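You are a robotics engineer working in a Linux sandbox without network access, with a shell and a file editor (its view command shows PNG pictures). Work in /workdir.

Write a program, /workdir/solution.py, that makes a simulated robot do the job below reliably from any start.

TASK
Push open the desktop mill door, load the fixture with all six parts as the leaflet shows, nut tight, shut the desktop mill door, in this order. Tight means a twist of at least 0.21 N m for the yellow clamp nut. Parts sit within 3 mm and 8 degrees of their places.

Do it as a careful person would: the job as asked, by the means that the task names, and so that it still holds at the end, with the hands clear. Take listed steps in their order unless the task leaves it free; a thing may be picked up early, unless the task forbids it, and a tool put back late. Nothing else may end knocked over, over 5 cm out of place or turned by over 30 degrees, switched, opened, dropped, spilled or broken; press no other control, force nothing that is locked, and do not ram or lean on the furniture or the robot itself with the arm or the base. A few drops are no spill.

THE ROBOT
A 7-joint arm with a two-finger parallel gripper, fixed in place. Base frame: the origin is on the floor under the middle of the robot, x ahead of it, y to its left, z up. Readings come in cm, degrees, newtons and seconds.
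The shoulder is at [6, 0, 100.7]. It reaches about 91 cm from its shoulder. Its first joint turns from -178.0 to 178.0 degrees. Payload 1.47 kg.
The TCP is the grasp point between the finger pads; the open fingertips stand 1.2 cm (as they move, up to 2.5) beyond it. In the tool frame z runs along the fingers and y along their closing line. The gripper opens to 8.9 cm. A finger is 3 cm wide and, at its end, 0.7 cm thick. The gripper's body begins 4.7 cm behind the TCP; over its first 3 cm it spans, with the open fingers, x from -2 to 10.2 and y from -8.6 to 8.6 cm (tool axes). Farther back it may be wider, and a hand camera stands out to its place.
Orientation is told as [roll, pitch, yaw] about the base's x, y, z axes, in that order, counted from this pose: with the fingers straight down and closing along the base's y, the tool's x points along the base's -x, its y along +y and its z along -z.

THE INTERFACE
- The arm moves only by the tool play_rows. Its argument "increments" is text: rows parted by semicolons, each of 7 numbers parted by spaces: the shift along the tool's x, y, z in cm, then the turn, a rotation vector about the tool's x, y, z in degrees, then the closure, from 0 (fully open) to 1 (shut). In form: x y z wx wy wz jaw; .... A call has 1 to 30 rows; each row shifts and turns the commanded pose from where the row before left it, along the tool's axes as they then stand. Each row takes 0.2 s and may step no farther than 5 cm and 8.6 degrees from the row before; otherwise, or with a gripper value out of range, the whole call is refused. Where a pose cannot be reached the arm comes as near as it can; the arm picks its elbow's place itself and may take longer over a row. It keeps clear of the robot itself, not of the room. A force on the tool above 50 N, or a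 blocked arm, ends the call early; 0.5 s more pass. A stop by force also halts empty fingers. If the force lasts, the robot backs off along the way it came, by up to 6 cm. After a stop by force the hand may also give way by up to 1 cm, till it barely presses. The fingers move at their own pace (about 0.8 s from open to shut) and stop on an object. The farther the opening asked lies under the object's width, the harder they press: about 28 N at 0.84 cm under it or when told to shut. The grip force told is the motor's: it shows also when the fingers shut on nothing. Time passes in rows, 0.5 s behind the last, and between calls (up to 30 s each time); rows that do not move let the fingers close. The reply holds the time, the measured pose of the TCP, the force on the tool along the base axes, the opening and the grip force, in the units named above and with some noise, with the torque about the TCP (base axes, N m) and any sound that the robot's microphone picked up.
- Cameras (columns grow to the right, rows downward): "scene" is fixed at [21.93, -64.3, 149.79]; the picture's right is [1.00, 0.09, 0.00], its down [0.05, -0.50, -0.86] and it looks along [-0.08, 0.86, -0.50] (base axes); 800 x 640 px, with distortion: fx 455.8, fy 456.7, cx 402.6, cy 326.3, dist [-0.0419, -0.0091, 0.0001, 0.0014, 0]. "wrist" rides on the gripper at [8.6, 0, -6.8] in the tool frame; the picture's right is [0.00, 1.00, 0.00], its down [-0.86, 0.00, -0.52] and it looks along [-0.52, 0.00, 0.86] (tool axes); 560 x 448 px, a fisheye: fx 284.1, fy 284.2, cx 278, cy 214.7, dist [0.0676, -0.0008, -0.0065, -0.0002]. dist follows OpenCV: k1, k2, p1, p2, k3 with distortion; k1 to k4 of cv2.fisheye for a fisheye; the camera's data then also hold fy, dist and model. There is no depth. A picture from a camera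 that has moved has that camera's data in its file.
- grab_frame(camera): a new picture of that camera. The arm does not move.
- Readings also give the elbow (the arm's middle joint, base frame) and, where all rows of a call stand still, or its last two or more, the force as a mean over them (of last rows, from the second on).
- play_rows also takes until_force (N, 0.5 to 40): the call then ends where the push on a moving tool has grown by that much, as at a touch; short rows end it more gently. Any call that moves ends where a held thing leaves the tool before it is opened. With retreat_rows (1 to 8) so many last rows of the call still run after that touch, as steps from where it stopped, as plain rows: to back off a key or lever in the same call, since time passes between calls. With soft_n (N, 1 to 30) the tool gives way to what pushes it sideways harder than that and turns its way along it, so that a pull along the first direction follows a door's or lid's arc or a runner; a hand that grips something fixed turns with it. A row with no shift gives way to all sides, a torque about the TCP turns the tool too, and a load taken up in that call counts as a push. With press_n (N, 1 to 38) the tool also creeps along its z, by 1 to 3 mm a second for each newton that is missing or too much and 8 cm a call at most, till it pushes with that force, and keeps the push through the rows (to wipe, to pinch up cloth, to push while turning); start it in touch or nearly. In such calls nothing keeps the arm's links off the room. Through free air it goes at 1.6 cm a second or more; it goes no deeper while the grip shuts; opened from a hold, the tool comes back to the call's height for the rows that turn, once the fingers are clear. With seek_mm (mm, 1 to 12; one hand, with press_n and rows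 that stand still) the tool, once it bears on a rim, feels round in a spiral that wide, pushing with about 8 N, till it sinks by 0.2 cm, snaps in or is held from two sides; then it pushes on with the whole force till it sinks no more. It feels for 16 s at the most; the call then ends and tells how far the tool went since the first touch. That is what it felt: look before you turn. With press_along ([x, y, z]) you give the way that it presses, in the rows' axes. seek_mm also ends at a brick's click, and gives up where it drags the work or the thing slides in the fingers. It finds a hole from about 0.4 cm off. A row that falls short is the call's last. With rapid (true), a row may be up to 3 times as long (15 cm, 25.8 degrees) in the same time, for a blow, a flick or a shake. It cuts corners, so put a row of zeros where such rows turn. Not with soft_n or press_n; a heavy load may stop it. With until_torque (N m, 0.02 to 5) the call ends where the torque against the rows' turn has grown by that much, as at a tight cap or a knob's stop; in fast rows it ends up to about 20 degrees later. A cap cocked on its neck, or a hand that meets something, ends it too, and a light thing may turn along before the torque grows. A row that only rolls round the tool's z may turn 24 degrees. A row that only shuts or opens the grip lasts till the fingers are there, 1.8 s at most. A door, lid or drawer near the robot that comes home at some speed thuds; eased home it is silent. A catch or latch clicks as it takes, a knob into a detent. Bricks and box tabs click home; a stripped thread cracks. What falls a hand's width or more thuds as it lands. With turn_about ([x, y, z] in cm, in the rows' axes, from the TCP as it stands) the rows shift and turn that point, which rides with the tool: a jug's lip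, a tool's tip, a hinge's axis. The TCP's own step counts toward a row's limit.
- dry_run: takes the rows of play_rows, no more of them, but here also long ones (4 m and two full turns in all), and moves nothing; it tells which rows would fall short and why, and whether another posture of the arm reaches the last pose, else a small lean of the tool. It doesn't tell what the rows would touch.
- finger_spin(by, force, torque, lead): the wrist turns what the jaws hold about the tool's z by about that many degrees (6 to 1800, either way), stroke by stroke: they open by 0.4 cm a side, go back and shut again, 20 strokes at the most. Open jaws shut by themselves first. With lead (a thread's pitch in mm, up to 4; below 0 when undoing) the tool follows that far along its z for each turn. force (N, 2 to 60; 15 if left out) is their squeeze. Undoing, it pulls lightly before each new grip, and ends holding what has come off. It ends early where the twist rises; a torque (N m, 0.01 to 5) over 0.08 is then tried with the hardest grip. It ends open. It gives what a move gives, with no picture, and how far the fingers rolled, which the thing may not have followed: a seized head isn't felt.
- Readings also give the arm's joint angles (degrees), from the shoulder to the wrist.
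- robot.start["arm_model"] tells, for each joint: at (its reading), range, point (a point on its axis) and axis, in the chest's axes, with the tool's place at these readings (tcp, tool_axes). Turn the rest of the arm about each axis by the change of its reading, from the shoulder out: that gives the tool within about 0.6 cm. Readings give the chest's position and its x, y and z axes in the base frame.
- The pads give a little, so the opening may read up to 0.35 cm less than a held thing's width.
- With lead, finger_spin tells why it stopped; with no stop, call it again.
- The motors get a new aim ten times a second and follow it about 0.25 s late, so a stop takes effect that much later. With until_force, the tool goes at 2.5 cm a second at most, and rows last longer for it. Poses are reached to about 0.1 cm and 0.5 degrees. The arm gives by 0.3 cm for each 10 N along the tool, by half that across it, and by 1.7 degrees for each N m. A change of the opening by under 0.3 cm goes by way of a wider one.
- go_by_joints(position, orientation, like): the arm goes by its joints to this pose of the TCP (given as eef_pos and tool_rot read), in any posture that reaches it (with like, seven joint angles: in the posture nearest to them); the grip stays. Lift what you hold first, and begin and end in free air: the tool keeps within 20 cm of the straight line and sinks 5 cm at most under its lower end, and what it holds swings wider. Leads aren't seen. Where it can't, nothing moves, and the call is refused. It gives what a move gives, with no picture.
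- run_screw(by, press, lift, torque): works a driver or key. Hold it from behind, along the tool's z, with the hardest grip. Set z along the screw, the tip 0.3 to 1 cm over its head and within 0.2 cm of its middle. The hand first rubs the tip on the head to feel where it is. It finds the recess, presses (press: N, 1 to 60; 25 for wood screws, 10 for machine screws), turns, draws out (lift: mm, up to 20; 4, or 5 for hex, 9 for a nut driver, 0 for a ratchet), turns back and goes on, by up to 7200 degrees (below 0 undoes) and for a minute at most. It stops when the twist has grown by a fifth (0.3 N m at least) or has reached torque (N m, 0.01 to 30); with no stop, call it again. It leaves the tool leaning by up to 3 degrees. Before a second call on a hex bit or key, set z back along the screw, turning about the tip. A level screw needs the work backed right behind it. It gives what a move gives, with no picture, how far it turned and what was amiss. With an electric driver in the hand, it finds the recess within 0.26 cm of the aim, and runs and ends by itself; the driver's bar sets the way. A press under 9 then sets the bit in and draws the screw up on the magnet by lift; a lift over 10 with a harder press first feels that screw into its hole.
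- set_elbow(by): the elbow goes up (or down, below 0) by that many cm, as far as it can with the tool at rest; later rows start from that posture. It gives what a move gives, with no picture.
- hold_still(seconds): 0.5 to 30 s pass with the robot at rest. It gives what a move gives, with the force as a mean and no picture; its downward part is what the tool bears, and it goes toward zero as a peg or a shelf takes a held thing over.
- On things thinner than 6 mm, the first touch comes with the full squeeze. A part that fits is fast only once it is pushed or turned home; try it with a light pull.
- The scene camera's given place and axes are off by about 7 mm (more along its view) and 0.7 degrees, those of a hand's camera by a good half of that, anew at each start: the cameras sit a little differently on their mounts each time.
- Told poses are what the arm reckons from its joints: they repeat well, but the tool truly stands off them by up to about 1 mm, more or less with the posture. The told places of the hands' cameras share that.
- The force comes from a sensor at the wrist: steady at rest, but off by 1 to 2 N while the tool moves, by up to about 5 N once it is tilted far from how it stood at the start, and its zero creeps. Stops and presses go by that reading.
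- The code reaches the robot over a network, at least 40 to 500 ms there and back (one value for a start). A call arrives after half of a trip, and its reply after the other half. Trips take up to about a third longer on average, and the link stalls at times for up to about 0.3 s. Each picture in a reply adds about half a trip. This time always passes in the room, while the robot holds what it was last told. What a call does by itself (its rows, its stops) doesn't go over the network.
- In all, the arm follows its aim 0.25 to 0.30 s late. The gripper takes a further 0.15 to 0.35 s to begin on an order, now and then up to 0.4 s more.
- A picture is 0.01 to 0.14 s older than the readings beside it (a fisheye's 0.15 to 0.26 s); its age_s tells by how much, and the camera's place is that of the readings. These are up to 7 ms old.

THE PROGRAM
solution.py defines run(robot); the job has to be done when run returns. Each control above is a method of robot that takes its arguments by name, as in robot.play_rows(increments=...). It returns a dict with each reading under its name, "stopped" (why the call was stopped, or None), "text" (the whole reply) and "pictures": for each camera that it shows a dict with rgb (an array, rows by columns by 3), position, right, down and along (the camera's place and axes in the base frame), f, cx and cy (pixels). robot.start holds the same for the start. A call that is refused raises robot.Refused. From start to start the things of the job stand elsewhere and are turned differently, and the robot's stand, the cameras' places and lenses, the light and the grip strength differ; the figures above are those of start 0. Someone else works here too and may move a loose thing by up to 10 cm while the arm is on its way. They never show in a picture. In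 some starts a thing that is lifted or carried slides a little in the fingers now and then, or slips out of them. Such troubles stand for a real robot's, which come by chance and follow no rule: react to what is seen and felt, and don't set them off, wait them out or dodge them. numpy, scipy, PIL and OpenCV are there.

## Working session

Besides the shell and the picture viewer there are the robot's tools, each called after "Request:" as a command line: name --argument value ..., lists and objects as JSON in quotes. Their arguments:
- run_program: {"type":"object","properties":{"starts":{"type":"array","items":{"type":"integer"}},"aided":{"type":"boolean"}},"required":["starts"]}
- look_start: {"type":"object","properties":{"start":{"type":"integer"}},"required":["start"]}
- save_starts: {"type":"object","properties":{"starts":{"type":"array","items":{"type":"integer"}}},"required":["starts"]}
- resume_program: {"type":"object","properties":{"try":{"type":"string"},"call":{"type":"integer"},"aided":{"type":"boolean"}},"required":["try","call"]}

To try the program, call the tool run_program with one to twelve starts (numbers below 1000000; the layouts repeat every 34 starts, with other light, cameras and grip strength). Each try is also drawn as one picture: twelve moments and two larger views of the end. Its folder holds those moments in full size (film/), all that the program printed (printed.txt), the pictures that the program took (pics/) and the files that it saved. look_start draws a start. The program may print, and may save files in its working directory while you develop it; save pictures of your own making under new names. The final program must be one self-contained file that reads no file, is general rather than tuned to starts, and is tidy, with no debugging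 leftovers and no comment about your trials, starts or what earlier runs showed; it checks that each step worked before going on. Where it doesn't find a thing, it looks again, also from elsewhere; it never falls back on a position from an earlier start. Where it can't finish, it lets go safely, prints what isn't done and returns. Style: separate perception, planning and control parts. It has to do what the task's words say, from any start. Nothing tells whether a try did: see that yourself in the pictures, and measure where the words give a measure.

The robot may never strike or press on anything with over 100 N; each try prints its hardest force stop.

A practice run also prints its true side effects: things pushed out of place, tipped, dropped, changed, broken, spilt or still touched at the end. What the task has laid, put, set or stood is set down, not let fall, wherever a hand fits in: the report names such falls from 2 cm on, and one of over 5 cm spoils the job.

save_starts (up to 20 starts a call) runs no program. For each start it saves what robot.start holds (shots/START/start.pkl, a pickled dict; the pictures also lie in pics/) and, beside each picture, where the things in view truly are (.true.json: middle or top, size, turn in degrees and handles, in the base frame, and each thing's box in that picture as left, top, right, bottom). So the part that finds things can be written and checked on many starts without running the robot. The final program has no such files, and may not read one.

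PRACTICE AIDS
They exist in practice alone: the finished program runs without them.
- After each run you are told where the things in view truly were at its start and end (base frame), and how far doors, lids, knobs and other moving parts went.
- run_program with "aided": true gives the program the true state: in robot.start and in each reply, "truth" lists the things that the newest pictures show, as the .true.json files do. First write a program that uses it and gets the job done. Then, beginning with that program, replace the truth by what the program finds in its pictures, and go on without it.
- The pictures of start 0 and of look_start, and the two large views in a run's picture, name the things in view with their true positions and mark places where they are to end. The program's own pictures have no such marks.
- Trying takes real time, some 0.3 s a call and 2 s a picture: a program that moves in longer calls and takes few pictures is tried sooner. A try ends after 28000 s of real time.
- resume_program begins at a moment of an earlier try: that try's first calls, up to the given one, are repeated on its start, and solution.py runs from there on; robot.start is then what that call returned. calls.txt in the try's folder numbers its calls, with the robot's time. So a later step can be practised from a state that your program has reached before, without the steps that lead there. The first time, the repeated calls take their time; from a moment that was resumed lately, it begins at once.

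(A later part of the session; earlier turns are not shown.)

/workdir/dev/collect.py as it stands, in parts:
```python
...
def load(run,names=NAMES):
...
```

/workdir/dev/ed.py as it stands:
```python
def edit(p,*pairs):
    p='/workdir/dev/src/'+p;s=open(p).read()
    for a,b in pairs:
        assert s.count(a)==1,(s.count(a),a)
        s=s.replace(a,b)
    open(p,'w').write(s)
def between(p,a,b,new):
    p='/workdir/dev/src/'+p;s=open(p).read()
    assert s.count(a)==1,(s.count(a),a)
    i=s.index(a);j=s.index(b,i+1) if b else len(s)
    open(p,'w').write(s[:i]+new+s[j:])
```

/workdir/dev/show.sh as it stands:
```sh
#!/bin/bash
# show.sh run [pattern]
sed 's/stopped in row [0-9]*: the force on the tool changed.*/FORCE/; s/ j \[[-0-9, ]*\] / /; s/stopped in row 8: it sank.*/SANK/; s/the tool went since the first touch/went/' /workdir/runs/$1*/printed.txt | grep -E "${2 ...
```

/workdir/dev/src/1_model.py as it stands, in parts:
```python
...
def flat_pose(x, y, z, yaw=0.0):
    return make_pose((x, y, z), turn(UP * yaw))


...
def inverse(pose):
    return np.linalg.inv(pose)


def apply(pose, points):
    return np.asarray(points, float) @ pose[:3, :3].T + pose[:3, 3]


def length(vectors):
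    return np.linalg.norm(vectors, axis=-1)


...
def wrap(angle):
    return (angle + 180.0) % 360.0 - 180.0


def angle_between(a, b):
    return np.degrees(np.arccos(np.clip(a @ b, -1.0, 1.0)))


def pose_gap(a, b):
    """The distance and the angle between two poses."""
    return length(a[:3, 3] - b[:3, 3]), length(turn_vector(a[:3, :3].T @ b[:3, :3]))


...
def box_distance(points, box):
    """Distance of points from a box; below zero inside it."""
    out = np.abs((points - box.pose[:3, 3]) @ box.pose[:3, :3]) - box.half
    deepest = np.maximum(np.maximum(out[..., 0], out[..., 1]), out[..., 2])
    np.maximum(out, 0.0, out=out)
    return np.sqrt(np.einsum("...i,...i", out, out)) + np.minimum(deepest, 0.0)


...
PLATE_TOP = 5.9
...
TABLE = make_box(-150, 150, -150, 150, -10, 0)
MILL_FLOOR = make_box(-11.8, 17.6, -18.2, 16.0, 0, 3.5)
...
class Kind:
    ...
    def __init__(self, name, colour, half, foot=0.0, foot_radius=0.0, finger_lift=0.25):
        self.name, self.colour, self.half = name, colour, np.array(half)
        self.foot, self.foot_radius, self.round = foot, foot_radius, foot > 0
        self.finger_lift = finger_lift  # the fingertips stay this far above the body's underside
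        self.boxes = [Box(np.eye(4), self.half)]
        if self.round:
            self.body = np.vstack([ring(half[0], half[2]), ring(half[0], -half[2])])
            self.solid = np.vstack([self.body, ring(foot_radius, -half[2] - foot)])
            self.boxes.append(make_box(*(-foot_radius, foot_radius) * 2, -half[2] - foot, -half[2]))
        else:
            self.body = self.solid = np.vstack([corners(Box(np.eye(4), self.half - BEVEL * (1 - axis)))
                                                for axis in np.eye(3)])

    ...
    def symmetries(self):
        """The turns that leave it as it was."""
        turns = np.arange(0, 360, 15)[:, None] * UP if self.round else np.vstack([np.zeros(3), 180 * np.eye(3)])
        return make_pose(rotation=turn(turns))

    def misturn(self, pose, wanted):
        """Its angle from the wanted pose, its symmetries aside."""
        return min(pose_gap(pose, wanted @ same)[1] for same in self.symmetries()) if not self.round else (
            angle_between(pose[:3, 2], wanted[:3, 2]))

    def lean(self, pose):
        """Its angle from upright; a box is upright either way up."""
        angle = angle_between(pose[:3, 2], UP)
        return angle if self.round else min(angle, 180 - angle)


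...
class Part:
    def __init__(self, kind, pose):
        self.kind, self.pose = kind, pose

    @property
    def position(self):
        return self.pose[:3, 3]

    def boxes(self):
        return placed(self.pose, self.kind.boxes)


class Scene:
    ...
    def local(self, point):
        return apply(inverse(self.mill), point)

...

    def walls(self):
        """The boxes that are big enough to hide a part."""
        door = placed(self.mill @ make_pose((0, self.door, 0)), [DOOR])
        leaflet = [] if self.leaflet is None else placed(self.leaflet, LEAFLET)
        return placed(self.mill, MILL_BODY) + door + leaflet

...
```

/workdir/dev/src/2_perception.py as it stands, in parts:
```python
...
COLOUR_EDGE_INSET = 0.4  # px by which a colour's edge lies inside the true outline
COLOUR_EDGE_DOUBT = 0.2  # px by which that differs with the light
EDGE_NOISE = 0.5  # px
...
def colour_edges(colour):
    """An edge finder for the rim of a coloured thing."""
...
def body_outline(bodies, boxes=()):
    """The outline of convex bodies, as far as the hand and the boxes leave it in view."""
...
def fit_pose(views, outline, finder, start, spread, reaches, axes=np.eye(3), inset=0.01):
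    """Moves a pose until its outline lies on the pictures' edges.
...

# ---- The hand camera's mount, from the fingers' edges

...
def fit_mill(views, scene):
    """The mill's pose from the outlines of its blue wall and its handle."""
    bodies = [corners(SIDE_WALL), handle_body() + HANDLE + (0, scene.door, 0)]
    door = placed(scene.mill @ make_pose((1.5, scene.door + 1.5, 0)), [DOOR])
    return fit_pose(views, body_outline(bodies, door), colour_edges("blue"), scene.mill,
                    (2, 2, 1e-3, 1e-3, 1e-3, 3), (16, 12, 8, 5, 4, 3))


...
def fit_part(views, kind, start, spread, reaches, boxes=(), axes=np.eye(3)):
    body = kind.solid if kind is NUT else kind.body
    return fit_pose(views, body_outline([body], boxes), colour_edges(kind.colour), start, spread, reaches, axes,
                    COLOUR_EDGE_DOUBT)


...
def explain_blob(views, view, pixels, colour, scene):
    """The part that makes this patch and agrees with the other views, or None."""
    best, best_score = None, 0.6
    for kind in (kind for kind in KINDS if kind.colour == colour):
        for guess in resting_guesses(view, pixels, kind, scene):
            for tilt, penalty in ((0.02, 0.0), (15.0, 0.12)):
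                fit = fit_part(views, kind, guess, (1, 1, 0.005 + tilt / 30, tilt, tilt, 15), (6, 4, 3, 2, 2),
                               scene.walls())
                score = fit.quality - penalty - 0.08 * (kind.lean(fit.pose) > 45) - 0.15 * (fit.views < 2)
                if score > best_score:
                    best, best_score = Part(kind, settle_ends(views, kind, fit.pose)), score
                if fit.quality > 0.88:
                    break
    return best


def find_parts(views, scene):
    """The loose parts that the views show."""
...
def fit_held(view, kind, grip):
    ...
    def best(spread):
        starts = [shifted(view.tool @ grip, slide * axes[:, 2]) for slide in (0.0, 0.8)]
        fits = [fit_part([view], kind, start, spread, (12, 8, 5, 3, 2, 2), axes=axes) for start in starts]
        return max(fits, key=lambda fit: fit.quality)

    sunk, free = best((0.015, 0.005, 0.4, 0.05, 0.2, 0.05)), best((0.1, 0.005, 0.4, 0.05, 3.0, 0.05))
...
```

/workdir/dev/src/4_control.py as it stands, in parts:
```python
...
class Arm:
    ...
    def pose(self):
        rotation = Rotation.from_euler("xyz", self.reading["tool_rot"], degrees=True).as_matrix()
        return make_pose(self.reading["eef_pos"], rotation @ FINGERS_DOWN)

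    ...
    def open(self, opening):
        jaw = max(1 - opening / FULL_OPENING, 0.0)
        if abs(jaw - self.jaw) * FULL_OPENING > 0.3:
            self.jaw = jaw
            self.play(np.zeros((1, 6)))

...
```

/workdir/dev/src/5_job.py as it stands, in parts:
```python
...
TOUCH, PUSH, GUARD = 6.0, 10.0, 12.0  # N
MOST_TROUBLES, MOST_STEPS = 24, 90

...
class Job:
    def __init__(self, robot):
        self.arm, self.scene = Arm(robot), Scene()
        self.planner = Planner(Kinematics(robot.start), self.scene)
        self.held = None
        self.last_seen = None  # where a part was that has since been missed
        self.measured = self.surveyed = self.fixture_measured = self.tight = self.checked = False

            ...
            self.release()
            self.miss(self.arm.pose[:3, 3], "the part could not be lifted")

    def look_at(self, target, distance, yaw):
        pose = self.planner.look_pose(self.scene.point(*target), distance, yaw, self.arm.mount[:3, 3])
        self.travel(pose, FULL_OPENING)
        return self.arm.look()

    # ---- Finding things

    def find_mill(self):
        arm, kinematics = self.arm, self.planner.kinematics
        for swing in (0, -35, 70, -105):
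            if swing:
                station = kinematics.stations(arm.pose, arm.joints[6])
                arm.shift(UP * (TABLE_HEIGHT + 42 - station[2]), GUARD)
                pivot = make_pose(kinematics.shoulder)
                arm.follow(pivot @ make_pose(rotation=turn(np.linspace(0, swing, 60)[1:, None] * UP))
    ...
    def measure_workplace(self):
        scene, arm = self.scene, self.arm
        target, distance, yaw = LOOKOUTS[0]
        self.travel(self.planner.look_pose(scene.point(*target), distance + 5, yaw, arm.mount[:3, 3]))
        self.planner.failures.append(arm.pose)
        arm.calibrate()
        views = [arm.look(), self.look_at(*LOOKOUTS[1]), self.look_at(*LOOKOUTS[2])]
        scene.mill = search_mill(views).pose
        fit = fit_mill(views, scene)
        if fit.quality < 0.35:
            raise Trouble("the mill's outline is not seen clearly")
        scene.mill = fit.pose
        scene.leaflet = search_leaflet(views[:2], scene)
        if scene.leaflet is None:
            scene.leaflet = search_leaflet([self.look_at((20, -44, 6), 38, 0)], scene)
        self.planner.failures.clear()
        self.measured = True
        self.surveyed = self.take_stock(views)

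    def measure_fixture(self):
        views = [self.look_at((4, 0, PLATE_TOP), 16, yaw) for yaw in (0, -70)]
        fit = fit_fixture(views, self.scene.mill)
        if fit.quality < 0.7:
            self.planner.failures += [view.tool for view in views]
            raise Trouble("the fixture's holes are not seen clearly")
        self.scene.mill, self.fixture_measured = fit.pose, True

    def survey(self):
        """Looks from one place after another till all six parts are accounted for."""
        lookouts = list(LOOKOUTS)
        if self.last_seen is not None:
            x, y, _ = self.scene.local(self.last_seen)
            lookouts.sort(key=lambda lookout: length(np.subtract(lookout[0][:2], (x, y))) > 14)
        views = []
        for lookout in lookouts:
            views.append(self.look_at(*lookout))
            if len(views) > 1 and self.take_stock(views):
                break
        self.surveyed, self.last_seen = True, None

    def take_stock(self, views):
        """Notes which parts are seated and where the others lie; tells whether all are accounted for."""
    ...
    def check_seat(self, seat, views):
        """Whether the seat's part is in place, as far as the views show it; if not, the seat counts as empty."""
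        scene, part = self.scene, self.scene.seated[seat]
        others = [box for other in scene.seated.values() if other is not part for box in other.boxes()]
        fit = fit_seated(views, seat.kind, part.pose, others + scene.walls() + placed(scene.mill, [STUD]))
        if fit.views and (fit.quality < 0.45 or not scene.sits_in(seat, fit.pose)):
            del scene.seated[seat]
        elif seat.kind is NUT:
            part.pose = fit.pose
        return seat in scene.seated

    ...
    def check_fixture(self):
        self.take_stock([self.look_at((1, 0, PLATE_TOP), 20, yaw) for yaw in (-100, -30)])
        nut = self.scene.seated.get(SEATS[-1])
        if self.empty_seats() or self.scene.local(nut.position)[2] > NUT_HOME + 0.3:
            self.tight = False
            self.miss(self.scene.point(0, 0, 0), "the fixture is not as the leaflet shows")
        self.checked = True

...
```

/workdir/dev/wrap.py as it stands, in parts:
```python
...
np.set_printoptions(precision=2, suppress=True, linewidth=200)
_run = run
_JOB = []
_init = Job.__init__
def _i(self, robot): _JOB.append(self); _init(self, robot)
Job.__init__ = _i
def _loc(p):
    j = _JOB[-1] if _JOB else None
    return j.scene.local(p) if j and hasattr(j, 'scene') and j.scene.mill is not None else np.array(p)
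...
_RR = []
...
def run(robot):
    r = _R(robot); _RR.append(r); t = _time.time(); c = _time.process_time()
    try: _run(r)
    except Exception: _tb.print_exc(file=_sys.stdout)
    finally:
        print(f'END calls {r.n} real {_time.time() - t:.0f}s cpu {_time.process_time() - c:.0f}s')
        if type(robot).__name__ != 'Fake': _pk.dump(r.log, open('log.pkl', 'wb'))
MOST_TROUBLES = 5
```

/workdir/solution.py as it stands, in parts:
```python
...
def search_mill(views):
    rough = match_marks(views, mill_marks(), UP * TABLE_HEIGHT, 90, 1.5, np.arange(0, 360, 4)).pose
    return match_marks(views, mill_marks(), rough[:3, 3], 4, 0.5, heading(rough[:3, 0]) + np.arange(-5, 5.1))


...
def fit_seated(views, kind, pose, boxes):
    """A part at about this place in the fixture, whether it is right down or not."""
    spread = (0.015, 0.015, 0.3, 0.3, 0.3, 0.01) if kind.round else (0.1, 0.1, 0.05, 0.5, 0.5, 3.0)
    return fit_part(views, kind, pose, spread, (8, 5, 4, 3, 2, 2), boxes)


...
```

View /workdir/dev/a.png

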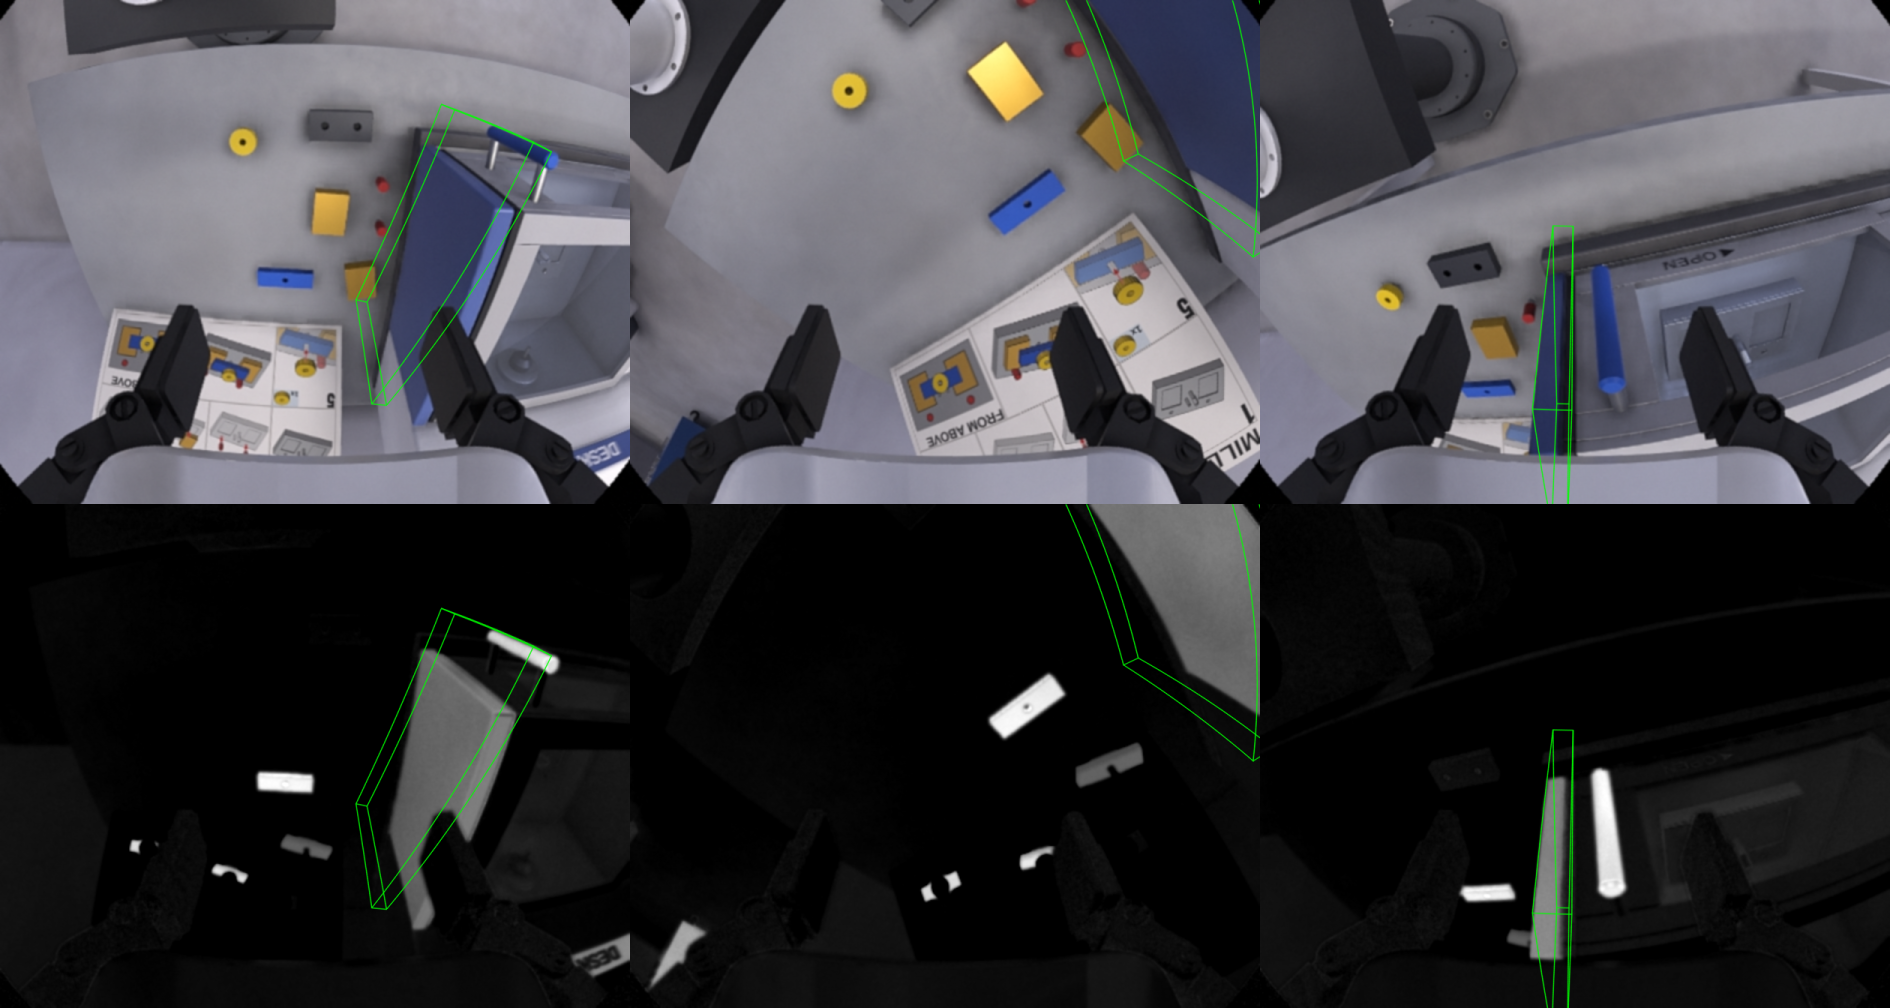

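```bash
cd /workdir/dev; export OMP_NUM_THREADS=1 OPENBLAS_NUM_THREADS=1; cat > p.py <<'E'
from ed import *
edit('2_perception.py',
("COLOUR_EDGE_DOUBT = 0.2 ","COLOUR_EDGE_DOUBT = 0.25 "),
("""    return fit_pose(views, body_outline(bodies, door), colour_edges("blue"), scene.mill,
                    (2, 2, 1e-3, 1e-3, 1e-3, 3), (16, 12, 8, 5, 4, 3))
""","""    starts = [scene.mill @ flat_pose(x, y, 0, yaw) for x, y, yaw in np.vstack([np.zeros(3), np.diag((2, 2, 4)),
                                                                                -np.diag((2, 2, 4))])]
    return best_fit(fit_pose(views, body_outline(bodies, door), colour_edges("blue"), start,
                             (2, 2, 1e-3, 1e-3, 1e-3, 3), (16, 12, 8, 5, 4, 3)) for start in starts)
"""),
("""# ---- The hand camera's mount""","""def best_fit(fits):
    return max(fits, key=lambda fit: fit.quality)


# ---- The hand camera's mount"""),
("""        fits = [fit_part([view], kind, start, spread, (12, 8, 5, 3, 2, 2), axes=axes) for start in starts]
        return max(fits, key=lambda fit: fit.quality)
""","""        return best_fit(fit_part([view], kind, start, spread, (12, 8, 5, 3, 2, 2), axes=axes) for start in starts)
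"""),
("""                if score > best_score:
""","""                if score > best_score and scene.sinking(kind, fit.pose) < 0.3 + scene.sinking(kind, guess):
"""),
("if fit.quality > 0.88:","if fit.quality > 0.85:"))
edit('1_model.py',
("""    def walls(self):""","""    def sinking(self, kind, pose):
        \"\"\"How deep a part at this pose would be in the table or in the mill's floor.\"\"\"
        points = apply(inverse(self.mill) @ pose, kind.body)
        return max(0.0, *(-box_distance(points, box).min() for box in (TABLE, MILL_FLOOR)))

    def walls(self):"""))
E
python p.py; ./build.sh w; cat > t11.py <<'E'
from collect import *
import sol as S
from sol import *
import time
np.set_printoptions(precision=2,suppress=True,linewidth=200)
rng=np.random.default_rng(0)
for r in ['012_start0','012_start1','012_start8','012_start20','011_start3']:
    n,i,(views,sc)=load(r,('fit_mill',))[0];M=load(r,('track_part',))[0][2][2].mill;out=[]
    t=time.time()
    for k in range(6):
        sc.mill=M@flat_pose(*rng.uniform(-2.5,2.5,2),0,rng.uniform(-5,5));f=fit_mill(views,sc);out.append((f.quality,*pose_gap(f.pose,M)))
    print(r,np.array(out).T.round(2).tolist(),round((time.time()-t)/6,2))
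    for n,i,a in load(r,('find_parts',)):print('   ','; '.join(f"{p.kind.name[-4:]} {a[1].local(p.position).round(1)} {p.kind.lean(p.pose):.0f}" for p in find_parts(*a)))
E
python t11.py; cat t2.py | head -20
```

```text
012_start0 [[0.74, 0.72, 0.71, 0.67, 0.75, 0.69], [0.18, 0.19, 0.18, 0.17, 0.18, 0.18], [0.24, 0.35, 0.24, 0.18, 0.25, 0.23]] 0.22
     pin [ -6.3 -22.2   2.2] 0;  pin [  0.  -21.8   2.2] 0;  nut [-11.4 -39.3   1.2] 0; lank [ -1.7 -28.5   0.9] 0; lank [  9.8 -23.5   0.9] 0;  bar [  9.5 -35.    0.6] 0
    
012_start1 [[0.73, 0.73, 0.74, 0.72, 0.73, 0.73], [0.18, 0.18, 0.18, 0.18, 0.18, 0.18], [0.37, 0.36, 0.37, 0.43, 0.37, 0.42]] 0.2
     pin [ -3.5 -42.1   2.2] 0;  pin [ -1.4 -38.3   2.2] 0;  nut [-15.  -17.5   1.2] 0; lank [ -6.6 -32.6   0.9] 0; lank [  6.1 -41.6   0.9] 0;  bar [  8.1 -29.2   0.6] 0
    
012_start8 [[0.61, 0.61, 0.64, 0.67, 0.58, 0.62], [0.16, 0.18, 0.18, 0.2, 0.19, 0.16], [0.54, 0.65, 0.63, 0.79, 0.66, 0.52]] 0.2
     pin [ -7.5 -30.8   2.2] 0;  pin [-10.2 -46.7   2.2] 0; lank [-17.2  -7.7   0.9] 0;  nut [-16.5 -43.5   1.2] 0; lank [  1.6 -35.9   0.9] 0;  bar [ -3.3 -22.3   0.6] 0
    lank [-17.1  -7.9   0.9] 0;  nut [-16.1 -43.6   1.2] 0; lank [  4.7 -29.7   0.9] 0;  bar [ -3.1 -22.1   0.6] 0
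    
012_start20 [[0.8, 0.79, 0.8, 0.8, 0.75, 0.79], [0.09, 0.09, 0.08, 0.09, 0.09, 0.09], [0.36, 0.36, 0.35, 0.37, 0.36, 0.37]] 0.2
     pin [-19.8 -21.    2.2] 0;  pin [-17.1 -10.5   2.2] 0; lank [-12.5 -50.8   0.9] 0;  nut [ -2.9 -28.7   1.2] 0; lank [  5.6 -26.    0.9] 0;  bar [  3.1 -43.5   0.6] 0
     nut [ -2.7 -28.6   1.2] 0; lank [  5.7 -25.9   0.9] 0;  bar [  3.3 -43.4   0.6] 0
     nut [ -2.8 -28.6   1.2] 0; lank [  5.6 -25.9   0.9] 0;  bar [  3.3 -43.4   0.6] 0
     nut [ -2.8 -28.6   1.2] 0; lank [  5.6 -25.9   0.9] 0;  bar [  3.3 -43.4   0.6] 0
     nut [ -2.7 -28.6   1.2] 0; lank [  5.7 -25.9   0.9] 0;  bar [  3.3 -43.4   0.6] 0
     nut [ -2.7 -28.6   1.2] 0; lank [  5.7 -25.9   0.9] 0;  bar [  3.3 -43.4   0.6] 0
011_start3 [[0.58, 0.65, 0.64, 0.65, 0.63, 0.63], [0.23, 0.25, 0.23, 0.23, 0.23, 0.22], [0.09, 0.15, 0.09, 0.08, 0.1, 0.1]] 0.2
     pin [-15.5 -20.6   2.2] 0;  pin [ -8.9 -44.1   2.2] 0; lank [-15.1 -38.6   0.9] 0; lank [ -3.7 -31.    0.9] 0;  nut [-13.1 -47.6   1.2] 0;  bar [  0.3 -41.    0.6] 0
     nut [0.  0.  9.7] 0
from t1 import *
import vis
for run,fi,m in (('005_start0',[0,1,2,19,13,15],'m0'),('010_start6',[5,8,9,15,16,14],'m6')):
    L=pickle.load(open(f'/workdir/runs/{run}/log.pkl','rb'));d0=L[0][1];P=[d for t,d in L if t=='pic']
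    mount=inverse(tool(d0))@told_camera(d0['pictures']['wrist'])
    x=np.load(f'/workdir/dev/{m}.npy')
    ref=make_pose(vis.MP+x[:3],turn(x[3:6])@vis.MR)
    E=mount@inverse(ref);print('want',E[:3,3],turn_vector(E[:3,:3]))
    Vs=[View(P[i]['pictures']['wrist'],mount,np.eye(4),P[i]['opening']) for i in fi]
    for v in Vs:
        f=fit_fingers([v]);print(v.opening,f.quality,f.pose[:3,3],turn_vector(f.pose[:3,:3]))
    for rp in (.12,.3,1):
        f=fit_fingers(Vs,rp);print(rp,f.quality,f.pose[:3,3],turn_vector(f.pose[:3,:3]))
print()
for s in range(34):
    d=pickle.load(open(f'/workdir/shots/{s}/start.pkl','rb'));mount=inverse(tool(d))@told_camera(d['pictures']['wrist'])
    f=fit_fingers([View(d['pictures']['wrist'],mount,np.eye(4),d['opening'])],.3);print(s,round(f.quality,2),f.pose[:3,3],turn_vector(f.pose[:3,:3]),d['pictures']['wrist']['f'])
```

```bash
cd /workdir/dev; export OMP_NUM_THREADS=1 OPENBLAS_NUM_THREADS=1; cat > p.py <<'E'
from ed import *
edit('5_job.py',
("""        scene.mill = search_mill(views).pose
        fit = fit_mill(views, scene)
        if fit.quality < 0.35:
""","""        fit = fit_mill(views, scene)
        if fit.quality < 0.35:
            scene.mill = None
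"""),
("""        views = [self.look_at((4, 0, PLATE_TOP), 16, yaw) for yaw in (0, -70)]
""","""        views = self.look_round((4, 0, PLATE_TOP), 16, (0, -70, 70))
"""),
("""        self.take_stock([self.look_at((1, 0, PLATE_TOP), 20, yaw) for yaw in (-100, -30)])
""","""        self.take_stock(self.look_round((1, 0, PLATE_TOP), 20, (-100, -30, 60)))
"""),
("""    # ---- Finding things
""","""    def look_round(self, target, distance, yaws):
        \"\"\"Views of a target, until two of them are from well apart.\"\"\"
        views = []
        for yaw in yaws:
            views.append(self.look_at(target, distance, yaw))
            if pose_gap(views[0].tool, views[-1].tool)[1] > 40:
                break
        return views

    # ---- Finding things
"""),
("""        views = []
        for lookout in lookouts:
            views.append(self.look_at(*lookout))
""","""        views, aside = [], next(self.survey_turns)
        for target, distance, yaw in lookouts:
            views.append(self.look_at(target, distance, yaw + aside))
"""),
("""        self.measured = self.surveyed =""","""        self.survey_turns = itertools.cycle((0, 35, -35))
        self.measured = self.surveyed ="""),
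("""        fit = fit_seated(views, seat.kind,""","""        views = [view for view in views if length(view.eye - part.position) < CLOSE_VIEW]
        fit = fit_seated(views, seat.kind,"""),
("MOST_TROUBLES, MOST_STEPS =","CLOSE_VIEW = 38.0  # from farther off, a view doesn't show whether a part is right in its seat\nMOST_TROUBLES, MOST_STEPS ="))
edit('4_control.py',('''    @property
    def twist(self):
        """The torque against a roll about the tool's z."""
        return -self.pose[:3, 2] @ self.reading["wrist_torque"]

''',''))
edit('1_model.py',("""        return min(pose_gap(pose, wanted @ same)[1] for same in self.symmetries()) if not self.round else (
            angle_between(pose[:3, 2], wanted[:3, 2]))
""","""        if self.round:
            return angle_between(pose[:3, 2], wanted[:3, 2])
        return min(pose_gap(pose, wanted @ same)[1] for same in self.symmetries())
"""))
E
python p.py
python - <<'E'
s=open('/workdir/dev/wrap.py').read()
s=s.replace("_run = run\n","""_run = run
import builtins as _b, io as _io
_OUT = _io.StringIO()
def print(*a, **k):
    _b.print(*a, file=_OUT)
    if str(a[0]).startswith(('Trouble', 'Done', 'Not done', 'END')): _b.print(_RR[-1].n, *[str(x)[:110] for x in a])
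""")
s=s.replace("if type(robot).__name__ != 'Fake': _pk.dump(r.log, open('log.pkl', 'wb'))","if type(robot).__name__ != 'Fake': _pk.dump(r.log, open('log.pkl', 'wb')); open('log.txt', 'w').write(_OUT.getvalue())")
s=s.replace("MOST_TROUBLES = 5","MOST_TROUBLES = 8")
open('/workdir/dev/wrap.py','w').write(s)
E
sed -i 's#\*/printed.txt#*/log.txt#' show.sh; sed -i 's#/workdir/runs/$1\*#/workdir/runs/$1#' show.sh; ./build.sh w; python -m pyflakes ../solution.py 2>&1 | head; python -c "import sys;sys.path.insert(0,'..');import solution"; df -h /workdir | tail -1; du -sh ../runs
```

```text
python3.13: No module named pyflakes
/dev/vda        252G  1.9G   80G   3% /
359M	../runs
```

Request:
run_program --starts '[20,2,4,5,6,7,9,10,11,12,13,15]' --aided true

```text
start 20: the program ran to its end; ended at 696 s after 228 calls; force stops 0; side effects: none; picture: runs/013_start20/film.png
truly, at the start (base frame, cm): desktop mill door middle [34.4, 47.9, 91.0], slid to 0.0 (shut 0.0, open 31.0); red stop pin middle [31.6, 30.8, 75.6], turned 10.0 degrees; red stop pin middle [37.1, 21.5, 75.6], turned 124.0 degrees; brass blank middle [63.4, 5.8, 74.9], turned -90.0 degrees; brass blank middle [58.4, 35.8, 74.9], turned 21.0 degrees; blue clamp bar middle [69.2, 21.9, 74.6], turned 160.0 degrees; yellow clamp nut middle [54.4, 28.0, 74.9], turned 49.0 degrees
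truly, at the end (base frame, cm): desktop mill door middle [34.4, 47.9, 91.0], slid to -0.0 (shut 0.0, open 31.0); red stop pin middle [36.5, 56.6, 80.3], turned 12.0 degrees; red stop pin middle [42.5, 50.5, 80.3], turned 147.0 degrees; brass blank middle [33.1, 53.4, 80.4], turned -44.0 degrees; brass blank middle [39.2, 47.3, 80.4], turned 135.0 degrees; stop pin holder middle [46.3, 21.6, 74.8], turned -45.0 degrees
truly, parts that move: desktop mill door slides from 0 (shut) to 310 (open) mm: 0 at the start, 0 to 310 on the way, -0 at the end
228 Done: the fixture is loaded, the nut is tight and the door is shut.
228 END calls 228 real 530s cpu 11s

start 2: the program ran to its end; ended at 765 s after 258 calls; force stops 0; side effects: none; picture: runs/013_start2/film.png
truly, at the start (base frame, cm): desktop mill door middle [53.2, 44.5, 91.0], slid to 0.0 (shut 0.0, open 31.0); red stop pin middle [40.7, 10.9, 75.6], turned 26.0 degrees; red stop pin middle [56.8, 13.2, 75.6], turned 71.0 degrees; brass blank middle [62.0, 21.0, 74.9], turned 134.0 degrees; brass blank middle [57.9, 8.0, 74.9], turned 96.0 degrees; blue clamp bar middle [51.8, 21.8, 74.6], turned 72.0 degrees; yellow clamp nut middle [50.1, -3.3, 74.9], turned 123.0 degrees; leaflet middle [79.6, -2.5, 87.3], turned -95.0 degrees; stop pin holder middle [43.0, 17.5, 74.8], turned -90.0 degrees
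truly, at the end (base frame, cm): desktop mill door middle [53.2, 44.5, 91.0], slid to -0.0 (shut 0.0, open 31.0); brass blank middle [56.2, 40.7, 80.4], turned 90.0 degrees; brass blank middle [56.2, 49.3, 80.4], turned -90.0 degrees; stop pin holder middle [43.0, 17.5, 74.8], turned -90.0 degrees
truly, parts that move: desktop mill door slides from 0 (shut) to 310 (open) mm: 0 at the start, 0 to 310 on the way, -0 at the end
168 Trouble: the fingers met something on their way down
258 Done: the fixture is loaded, the nut is tight and the door is shut.
258 END calls 258 real 592s cpu 13s

start 4: the program ran to its end; ended at 690 s after 232 calls; force stops 0; side effects: none; picture: runs/013_start4/film.png
truly, at the start (base frame, cm): desktop mill door middle [54.5, -38.2, 91.0], slid to 0.0 (shut 0.0, open 31.0); red stop pin middle [18.1, -34.1, 75.6], turned -8.0 degrees; red stop pin middle [30.3, -23.2, 75.6], turned 22.0 degrees; brass blank middle [27.3, -42.3, 74.9], turned 130.0 degrees; brass blank middle [13.7, -45.4, 74.9], turned 148.0 degrees; blue clamp bar middle [8.4, -27.4, 74.6], turned -100.0 degrees; yellow clamp nut middle [29.5, -50.9, 74.9], turned -161.0 degrees; stop pin holder middle [27.5, -28.0, 74.8], turned 180.0 degrees; leaflet middle [15.5, -72.4, 87.3], turned -178.0 degrees
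truly, at the end (base frame, cm): desktop mill door middle [54.5, -38.2, 91.0], slid to -0.0 (shut 0.0, open 31.0); brass blank middle [50.7, -41.3, 80.4], turned 0.0 degrees; brass blank middle [59.3, -41.2, 80.4], turned 180.0 degrees; blue clamp bar middle [55.0, -41.3, 81.9], turned 0.0 degrees; yellow clamp nut middle [55.0, -41.2, 83.4], turned 17.0 degrees; stop pin holder middle [27.5, -28.0, 74.8], turned 180.0 degrees
truly, parts that move: desktop mill door slides from 0 (shut) to 310 (open) mm: 0 at the start, 0 to 310 on the way, -0 at the end
232 Done: the fixture is loaded, the nut is tight and the door is shut.
232 END calls 232 real 548s cpu 11s

start 5: the program ran to its end; ended at 612 s after 229 calls; force stops 0; side effects: none; picture: runs/013_start5/film.png
truly, at the start (base frame, cm): desktop mill door middle [38.2, 54.5, 91.0], slid to 0.0 (shut 0.0, open 31.0); red stop pin middle [22.1, 35.6, 75.6], turned -21.0 degrees; red stop pin middle [31.8, 20.0, 75.6], turned -41.0 degrees; brass blank middle [42.4, 30.8, 74.9], turned -158.0 degrees; brass blank middle [38.8, 18.3, 74.9], turned 176.0 degrees; blue clamp bar middle [49.8, 20.4, 74.6], turned -8.0 degrees; yellow clamp nut middle [27.7, 12.1, 74.9], turned 47.0 degrees; stop pin holder middle [28.0, 27.5, 74.8], turned -90.0 degrees; leaflet middle [71.1, 11.1, 87.3], turned -92.0 degrees
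truly, at the end (base frame, cm): desktop mill door middle [38.2, 54.5, 91.0], slid to -0.0 (shut 0.0, open 31.0); brass blank middle [41.2, 50.7, 80.4], turned 90.0 degrees; brass blank middle [41.2, 59.4, 80.4], turned -90.0 degrees; stop pin holder middle [28.0, 27.5, 74.8], turned -90.0 degrees
truly, parts that move: desktop mill door slides from 0 (shut) to 310 (open) mm: 0 at the start, 0 to 310 on the way, -0 at the end
229 Done: the fixture is loaded, the nut is tight and the door is shut.
229 END calls 229 real 500s cpu 11s

start 6: the program ran to its end; ended at 744 s after 275 calls; force stops 0; side effects: none; picture: runs/013_start6/film.png
truly, at the start (base frame, cm): desktop mill door middle [49.5, -48.2, 91.0], slid to 0.0 (shut 0.0, open 31.0); red stop pin middle [11.0, -55.1, 75.6], turned 139.0 degrees; red stop pin middle [32.2, -32.1, 75.6], turned -148.0 degrees; brass blank middle [11.1, -41.0, 74.9], turned 111.0 degrees; brass blank middle [2.2, -51.5, 74.9], turned 83.0 degrees; blue clamp bar middle [27.0, -45.7, 74.6], turned -150.0 degrees; yellow clamp nut middle [5.5, -32.7, 74.9], turned 82.0 degrees
truly, at the end (base frame, cm): desktop mill door middle [49.5, -48.2, 91.0], slid to -0.0 (shut 0.0, open 31.0); red stop pin middle [54.3, -55.8, 80.3], turned 67.0 degrees; brass blank middle [54.3, -51.2, 80.4], turned -180.0 degrees; brass blank middle [45.7, -51.2, 80.4], turned -180.0 degrees; blue clamp bar middle [50.0, -51.2, 81.9], turned -180.0 degrees; yellow clamp nut middle [50.0, -51.2, 83.4], turned 73.0 degrees; stop pin holder middle [22.5, -38.0, 74.8], turned 180.0 degrees
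truly, parts that move: desktop mill door slides from 0 (shut) to 310 (open) mm: 0 at the start, 0 to 310 on the way, -0 at the end
84 Trouble: the stop pin has left the fingers
124 Trouble: the brass blank has left the fingers
137 Trouble: the brass blank is not where it was
275 Done: the fixture is loaded, the nut is tight and the door is shut.
275 END calls 275 real 564s cpu 16s

start 7: the program ran to its end; ended at 674 s after 224 calls; force stops 0; side effects: none; picture: runs/013_start7/film.png
truly, at the start (base frame, cm): desktop mill door middle [27.4, 55.0, 91.0], slid to 0.0 (shut 0.0, open 31.0); red stop pin middle [29.2, 32.7, 75.6], turned 1.0 degrees; red stop pin middle [34.7, 24.8, 75.6], turned 64.0 degrees; brass blank middle [47.2, 37.6, 74.9], turned -1.0 degrees; brass blank middle [49.8, 27.7, 74.9], turned 57.0 degrees; blue clamp bar middle [59.8, 33.2, 74.6], turned -6.0 degrees; yellow clamp nut middle [50.9, 18.0, 74.9], turned 62.0 degrees; stop pin holder middle [39.3, 28.6, 74.8], turned -45.0 degrees
truly, at the end (base frame, cm): desktop mill door middle [27.4, 55.0, 91.0], slid to -0.0 (shut 0.0, open 31.0); red stop pin middle [35.4, 57.6, 80.3], turned 15.0 degrees; brass blank middle [32.2, 54.3, 80.4], turned 135.0 degrees; brass blank middle [26.1, 60.4, 80.4], turned -45.0 degrees; stop pin holder middle [39.3, 28.6, 74.8], turned -45.0 degrees
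truly, parts that move: desktop mill door slides from 0 (shut) to 310 (open) mm: 0 at the start, 0 to 310 on the way, -0 at the end
224 Done: the fixture is loaded, the nut is tight and the door is shut.
224 END calls 224 real 521s cpu 11s

start 9: the program ran to its end; ended at 584 s after 225 calls; force stops 0; side effects: none; picture: runs/013_start9/film.png
truly, at the start (base frame, cm): desktop mill door middle [43.2, 44.5, 91.0], slid to 0.0 (shut 0.0, open 31.0); red stop pin middle [40.6, 20.5, 75.6], turned -160.0 degrees; red stop pin middle [61.5, 7.6, 75.6], turned 55.0 degrees; brass blank middle [43.8, -6.2, 74.9], turned -94.0 degrees; brass blank middle [44.3, 7.3, 74.9], turned 24.0 degrees; blue clamp bar middle [49.2, 17.6, 74.6], turned -163.0 degrees; yellow clamp nut middle [35.5, 5.7, 74.9], turned 155.0 degrees; stop pin holder middle [33.0, 17.5, 74.8], turned -90.0 degrees
truly, at the end (base frame, cm): desktop mill door middle [43.2, 44.5, 91.0], slid to -0.0 (shut 0.0, open 31.0); red stop pin middle [50.8, 40.7, 80.3], turned 57.0 degrees; red stop pin middle [50.8, 49.3, 80.3], turned 75.0 degrees; brass blank middle [46.3, 40.7, 80.4], turned 90.0 degrees; brass blank middle [46.2, 49.3, 80.4], turned 90.0 degrees; blue clamp bar middle [46.2, 45.1, 81.9], turned -90.0 degrees; yellow clamp nut middle [46.2, 45.0, 83.4], turned 135.0 degrees; stop pin holder middle [33.0, 17.5, 74.8], turned -90.0 degrees
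truly, parts that move: desktop mill door slides from 0 (shut) to 310 (open) mm: 0 at the start, 0 to 310 on the way, -0 at the end
225 Done: the fixture is loaded, the nut is tight and the door is shut.
225 END calls 225 real 464s cpu 11s

start 10: the program ran to its end; ended at 674 s after 244 calls; force stops 0; side effects: none; picture: runs/013_start10/film.png
truly, at the start (base frame, cm): desktop mill door middle [43.2, 49.5, 91.0], slid to 0.0 (shut 0.0, open 31.0); red stop pin middle [50.7, 21.4, 75.6], turned 43.0 degrees; red stop pin middle [43.6, 12.2, 75.6], turned -172.0 degrees; brass blank middle [27.5, 35.6, 74.9], turned -125.0 degrees; brass blank middle [43.2, 25.6, 74.9], turned 97.0 degrees; blue clamp bar middle [42.2, 0.6, 74.6], turned 164.0 degrees; yellow clamp nut middle [49.5, 11.4, 74.9], turned 97.0 degrees; stop pin holder middle [33.0, 22.5, 74.8], turned -90.0 degrees
truly, at the end (base frame, cm): desktop mill door middle [43.2, 49.5, 91.0], slid to -0.0 (shut 0.0, open 31.0); red stop pin middle [50.8, 54.3, 80.3], turned 75.0 degrees; red stop pin middle [50.8, 45.7, 80.3], turned -167.0 degrees; brass blank middle [46.2, 54.4, 80.4], turned -90.0 degrees; brass blank middle [46.3, 45.7, 80.4], turned -90.0 degrees; blue clamp bar middle [46.2, 50.1, 81.9], turned -90.0 degrees; yellow clamp nut middle [46.2, 50.0, 83.4], turned 72.0 degrees; stop pin holder middle [33.0, 22.5, 74.8], turned -90.0 degrees
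truly, parts that move: desktop mill door slides from 0 (shut) to 310 (open) mm: 0 at the start, 0 to 310 on the way, -0 at the end
91 Trouble: the brass blank is not where it was
244 Done: the fixture is loaded, the nut is tight and the door is shut.
244 END calls 244 real 537s cpu 13s

start 11: the program ran to its end; ended at 645 s after 229 calls; force stops 0; side effects: none; picture: runs/013_start11/film.png
truly, at the start (base frame, cm): desktop mill door middle [49.5, -38.2, 91.0], slid to 0.0 (shut 0.0, open 31.0); red stop pin middle [25.9, -43.7, 75.6], turned 100.0 degrees; red stop pin middle [27.5, -53.4, 75.6], turned -81.0 degrees; brass blank middle [5.9, -41.1, 74.9], turned 139.0 degrees; brass blank middle [15.3, -34.5, 74.9], turned -72.0 degrees; blue clamp bar middle [25.8, -36.1, 74.6], turned 62.0 degrees; yellow clamp nut middle [14.7, -42.2, 74.9], turned 104.0 degrees; stop pin holder middle [22.5, -28.0, 74.8], turned 180.0 degrees
truly, at the end (base frame, cm): desktop mill door middle [49.5, -38.2, 91.0], slid to -0.0 (shut 0.0, open 31.0); red stop pin middle [54.3, -45.8, 80.3], turned -9.0 degrees; red stop pin middle [45.7, -45.8, 80.3], turned -169.0 degrees; brass blank middle [54.3, -41.3, 80.4], turned 180.0 degrees; brass blank middle [45.7, -41.2, 80.4], turned 0.0 degrees; blue clamp bar middle [50.0, -41.2, 81.9], turned 0.0 degrees; yellow clamp nut middle [50.0, -41.2, 83.4], turned 81.0 degrees; stop pin holder middle [22.5, -28.0, 74.8], turned 180.0 degrees
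truly, parts that move: desktop mill door slides from 0 (shut) to 310 (open) mm: 0 at the start, 0 to 310 on the way, -0 at the end
229 Done: the fixture is loaded, the nut is tight and the door is shut.
229 END calls 229 real 521s cpu 12s

start 12: the program ran to its end; ended at 741 s after 249 calls; force stops 0; side effects: none; picture: runs/013_start12/film.png
truly, at the start (base frame, cm): desktop mill door middle [38.2, 54.5, 91.0], slid to 0.0 (shut 0.0, open 31.0); red stop pin middle [45.7, 22.7, 75.6], turned 48.0 degrees; red stop pin middle [36.2, 16.7, 75.6], turned -70.0 degrees; brass blank middle [43.6, 33.1, 74.9], turned 94.0 degrees; brass blank middle [35.8, 25.1, 74.9], turned 154.0 degrees; blue clamp bar middle [38.0, 11.2, 74.6], turned 11.0 degrees; yellow clamp nut middle [50.9, 21.1, 74.9], turned 22.0 degrees; stop pin holder middle [28.0, 27.5, 74.8], turned -90.0 degrees; leaflet middle [71.5, 11.3, 87.3], turned -97.0 degrees
truly, at the end (base frame, cm): desktop mill door middle [38.2, 54.5, 91.0], slid to -0.0 (shut 0.0, open 31.0); red stop pin middle [45.8, 50.7, 80.3], turned 51.0 degrees; red stop pin middle [45.8, 59.3, 80.3], turned -57.0 degrees; brass blank middle [41.2, 50.7, 80.4], turned 90.0 degrees; brass blank middle [41.1, 59.4, 80.4], turned 90.0 degrees; blue clamp bar middle [41.1, 55.1, 81.9], turned 90.0 degrees; yellow clamp nut middle [41.2, 55.0, 83.4], turned -7.0 degrees; stop pin holder middle [28.0, 27.5, 74.8], turned -90.0 degrees
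truly, parts that move: desktop mill door slides from 0 (shut) to 310 (open) mm: 0 at the start, 0 to 310 on the way, -0 at the end
249 Done: the fixture is loaded, the nut is tight and the door is shut.
249 END calls 249 real 555s cpu 14s

start 13: the program ran to its end; ended at 608 s after 224 calls; force stops 0; side effects: none; picture: runs/013_start13/film.png
truly, at the start (base frame, cm): desktop mill door middle [20.3, 55.0, 91.0], slid to 0.0 (shut 0.0, open 31.0); red stop pin middle [47.6, 38.1, 75.6], turned 41.0 degrees; red stop pin middle [22.4, 33.4, 75.6], turned 9.0 degrees; brass blank middle [50.4, 30.1, 74.9], turned -108.0 degrees; brass blank middle [39.4, 38.9, 74.9], turned 177.0 degrees; blue clamp bar middle [56.3, 36.1, 74.6], turned 170.0 degrees; yellow clamp nut middle [40.9, 25.4, 74.9], turned 5.0 degrees; stop pin holder middle [32.2, 28.6, 74.8], turned -45.0 degrees
truly, at the end (base frame, cm): desktop mill door middle [20.3, 55.0, 91.0], slid to -0.0 (shut 0.0, open 31.0); red stop pin middle [22.3, 63.7, 80.3], turned 68.0 degrees; brass blank middle [19.0, 60.5, 80.4], turned -45.0 degrees; brass blank middle [25.1, 54.3, 80.4], turned 135.0 degrees; blue clamp bar middle [22.1, 57.4, 81.9], turned 135.0 degrees; yellow clamp nut middle [22.1, 57.4, 83.4], turned 8.0 degrees; stop pin holder middle [32.2, 28.6, 74.8], turned -45.0 degrees
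truly, parts that move: desktop mill door slides from 0 (shut) to 310 (open) mm: 0 at the start, 0 to 310 on the way, -0 at the end
224 Done: the fixture is loaded, the nut is tight and the door is shut.
224 END calls 224 real 491s cpu 11s

start 15: the program ran to its end; ended at 723 s after 270 calls; force stops 0; side effects: none; picture: runs/013_start15/film.png
truly, at the start (base frame, cm): desktop mill door middle [43.2, 39.5, 91.0], slid to 0.0 (shut 0.0, open 31.0); red stop pin middle [48.9, 12.7, 75.6], turned -82.0 degrees; red stop pin middle [29.4, 2.8, 75.6], turned 41.0 degrees; brass blank middle [40.6, 15.9, 74.9], turned 63.0 degrees; brass blank middle [53.1, -2.4, 74.9], turned 169.0 degrees; blue clamp bar middle [53.8, 11.3, 74.6], turned 88.0 degrees; yellow clamp nut middle [38.8, 8.5, 74.9], turned 51.0 degrees; stop pin holder middle [33.0, 12.5, 74.8], turned -90.0 degrees
truly, at the end (base frame, cm): desktop mill door middle [43.2, 39.5, 91.0], slid to -0.0 (shut 0.0, open 31.0); red stop pin middle [50.8, 44.3, 80.3], turned -69.0 degrees; red stop pin middle [50.8, 35.7, 80.3], turned 57.0 degrees; brass blank middle [46.2, 35.7, 80.4], turned 91.0 degrees; brass blank middle [46.3, 44.3, 80.4], turned -90.0 degrees; blue clamp bar middle [46.2, 40.1, 81.9], turned -90.0 degrees; yellow clamp nut middle [46.2, 40.0, 83.4], turned 23.0 degrees; stop pin holder middle [33.0, 12.5, 74.8], turned -90.0 degrees
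truly, parts that move: desktop mill door slides from 0 (shut) to 310 (open) mm: 0 at the start, 0 to 310 on the way, -0 at the end
171 Trouble: the right blank did not go in
270 Done: the fixture is loaded, the nut is tight and the door is shut.
270 END calls 270 real 575s cpu 14s
```

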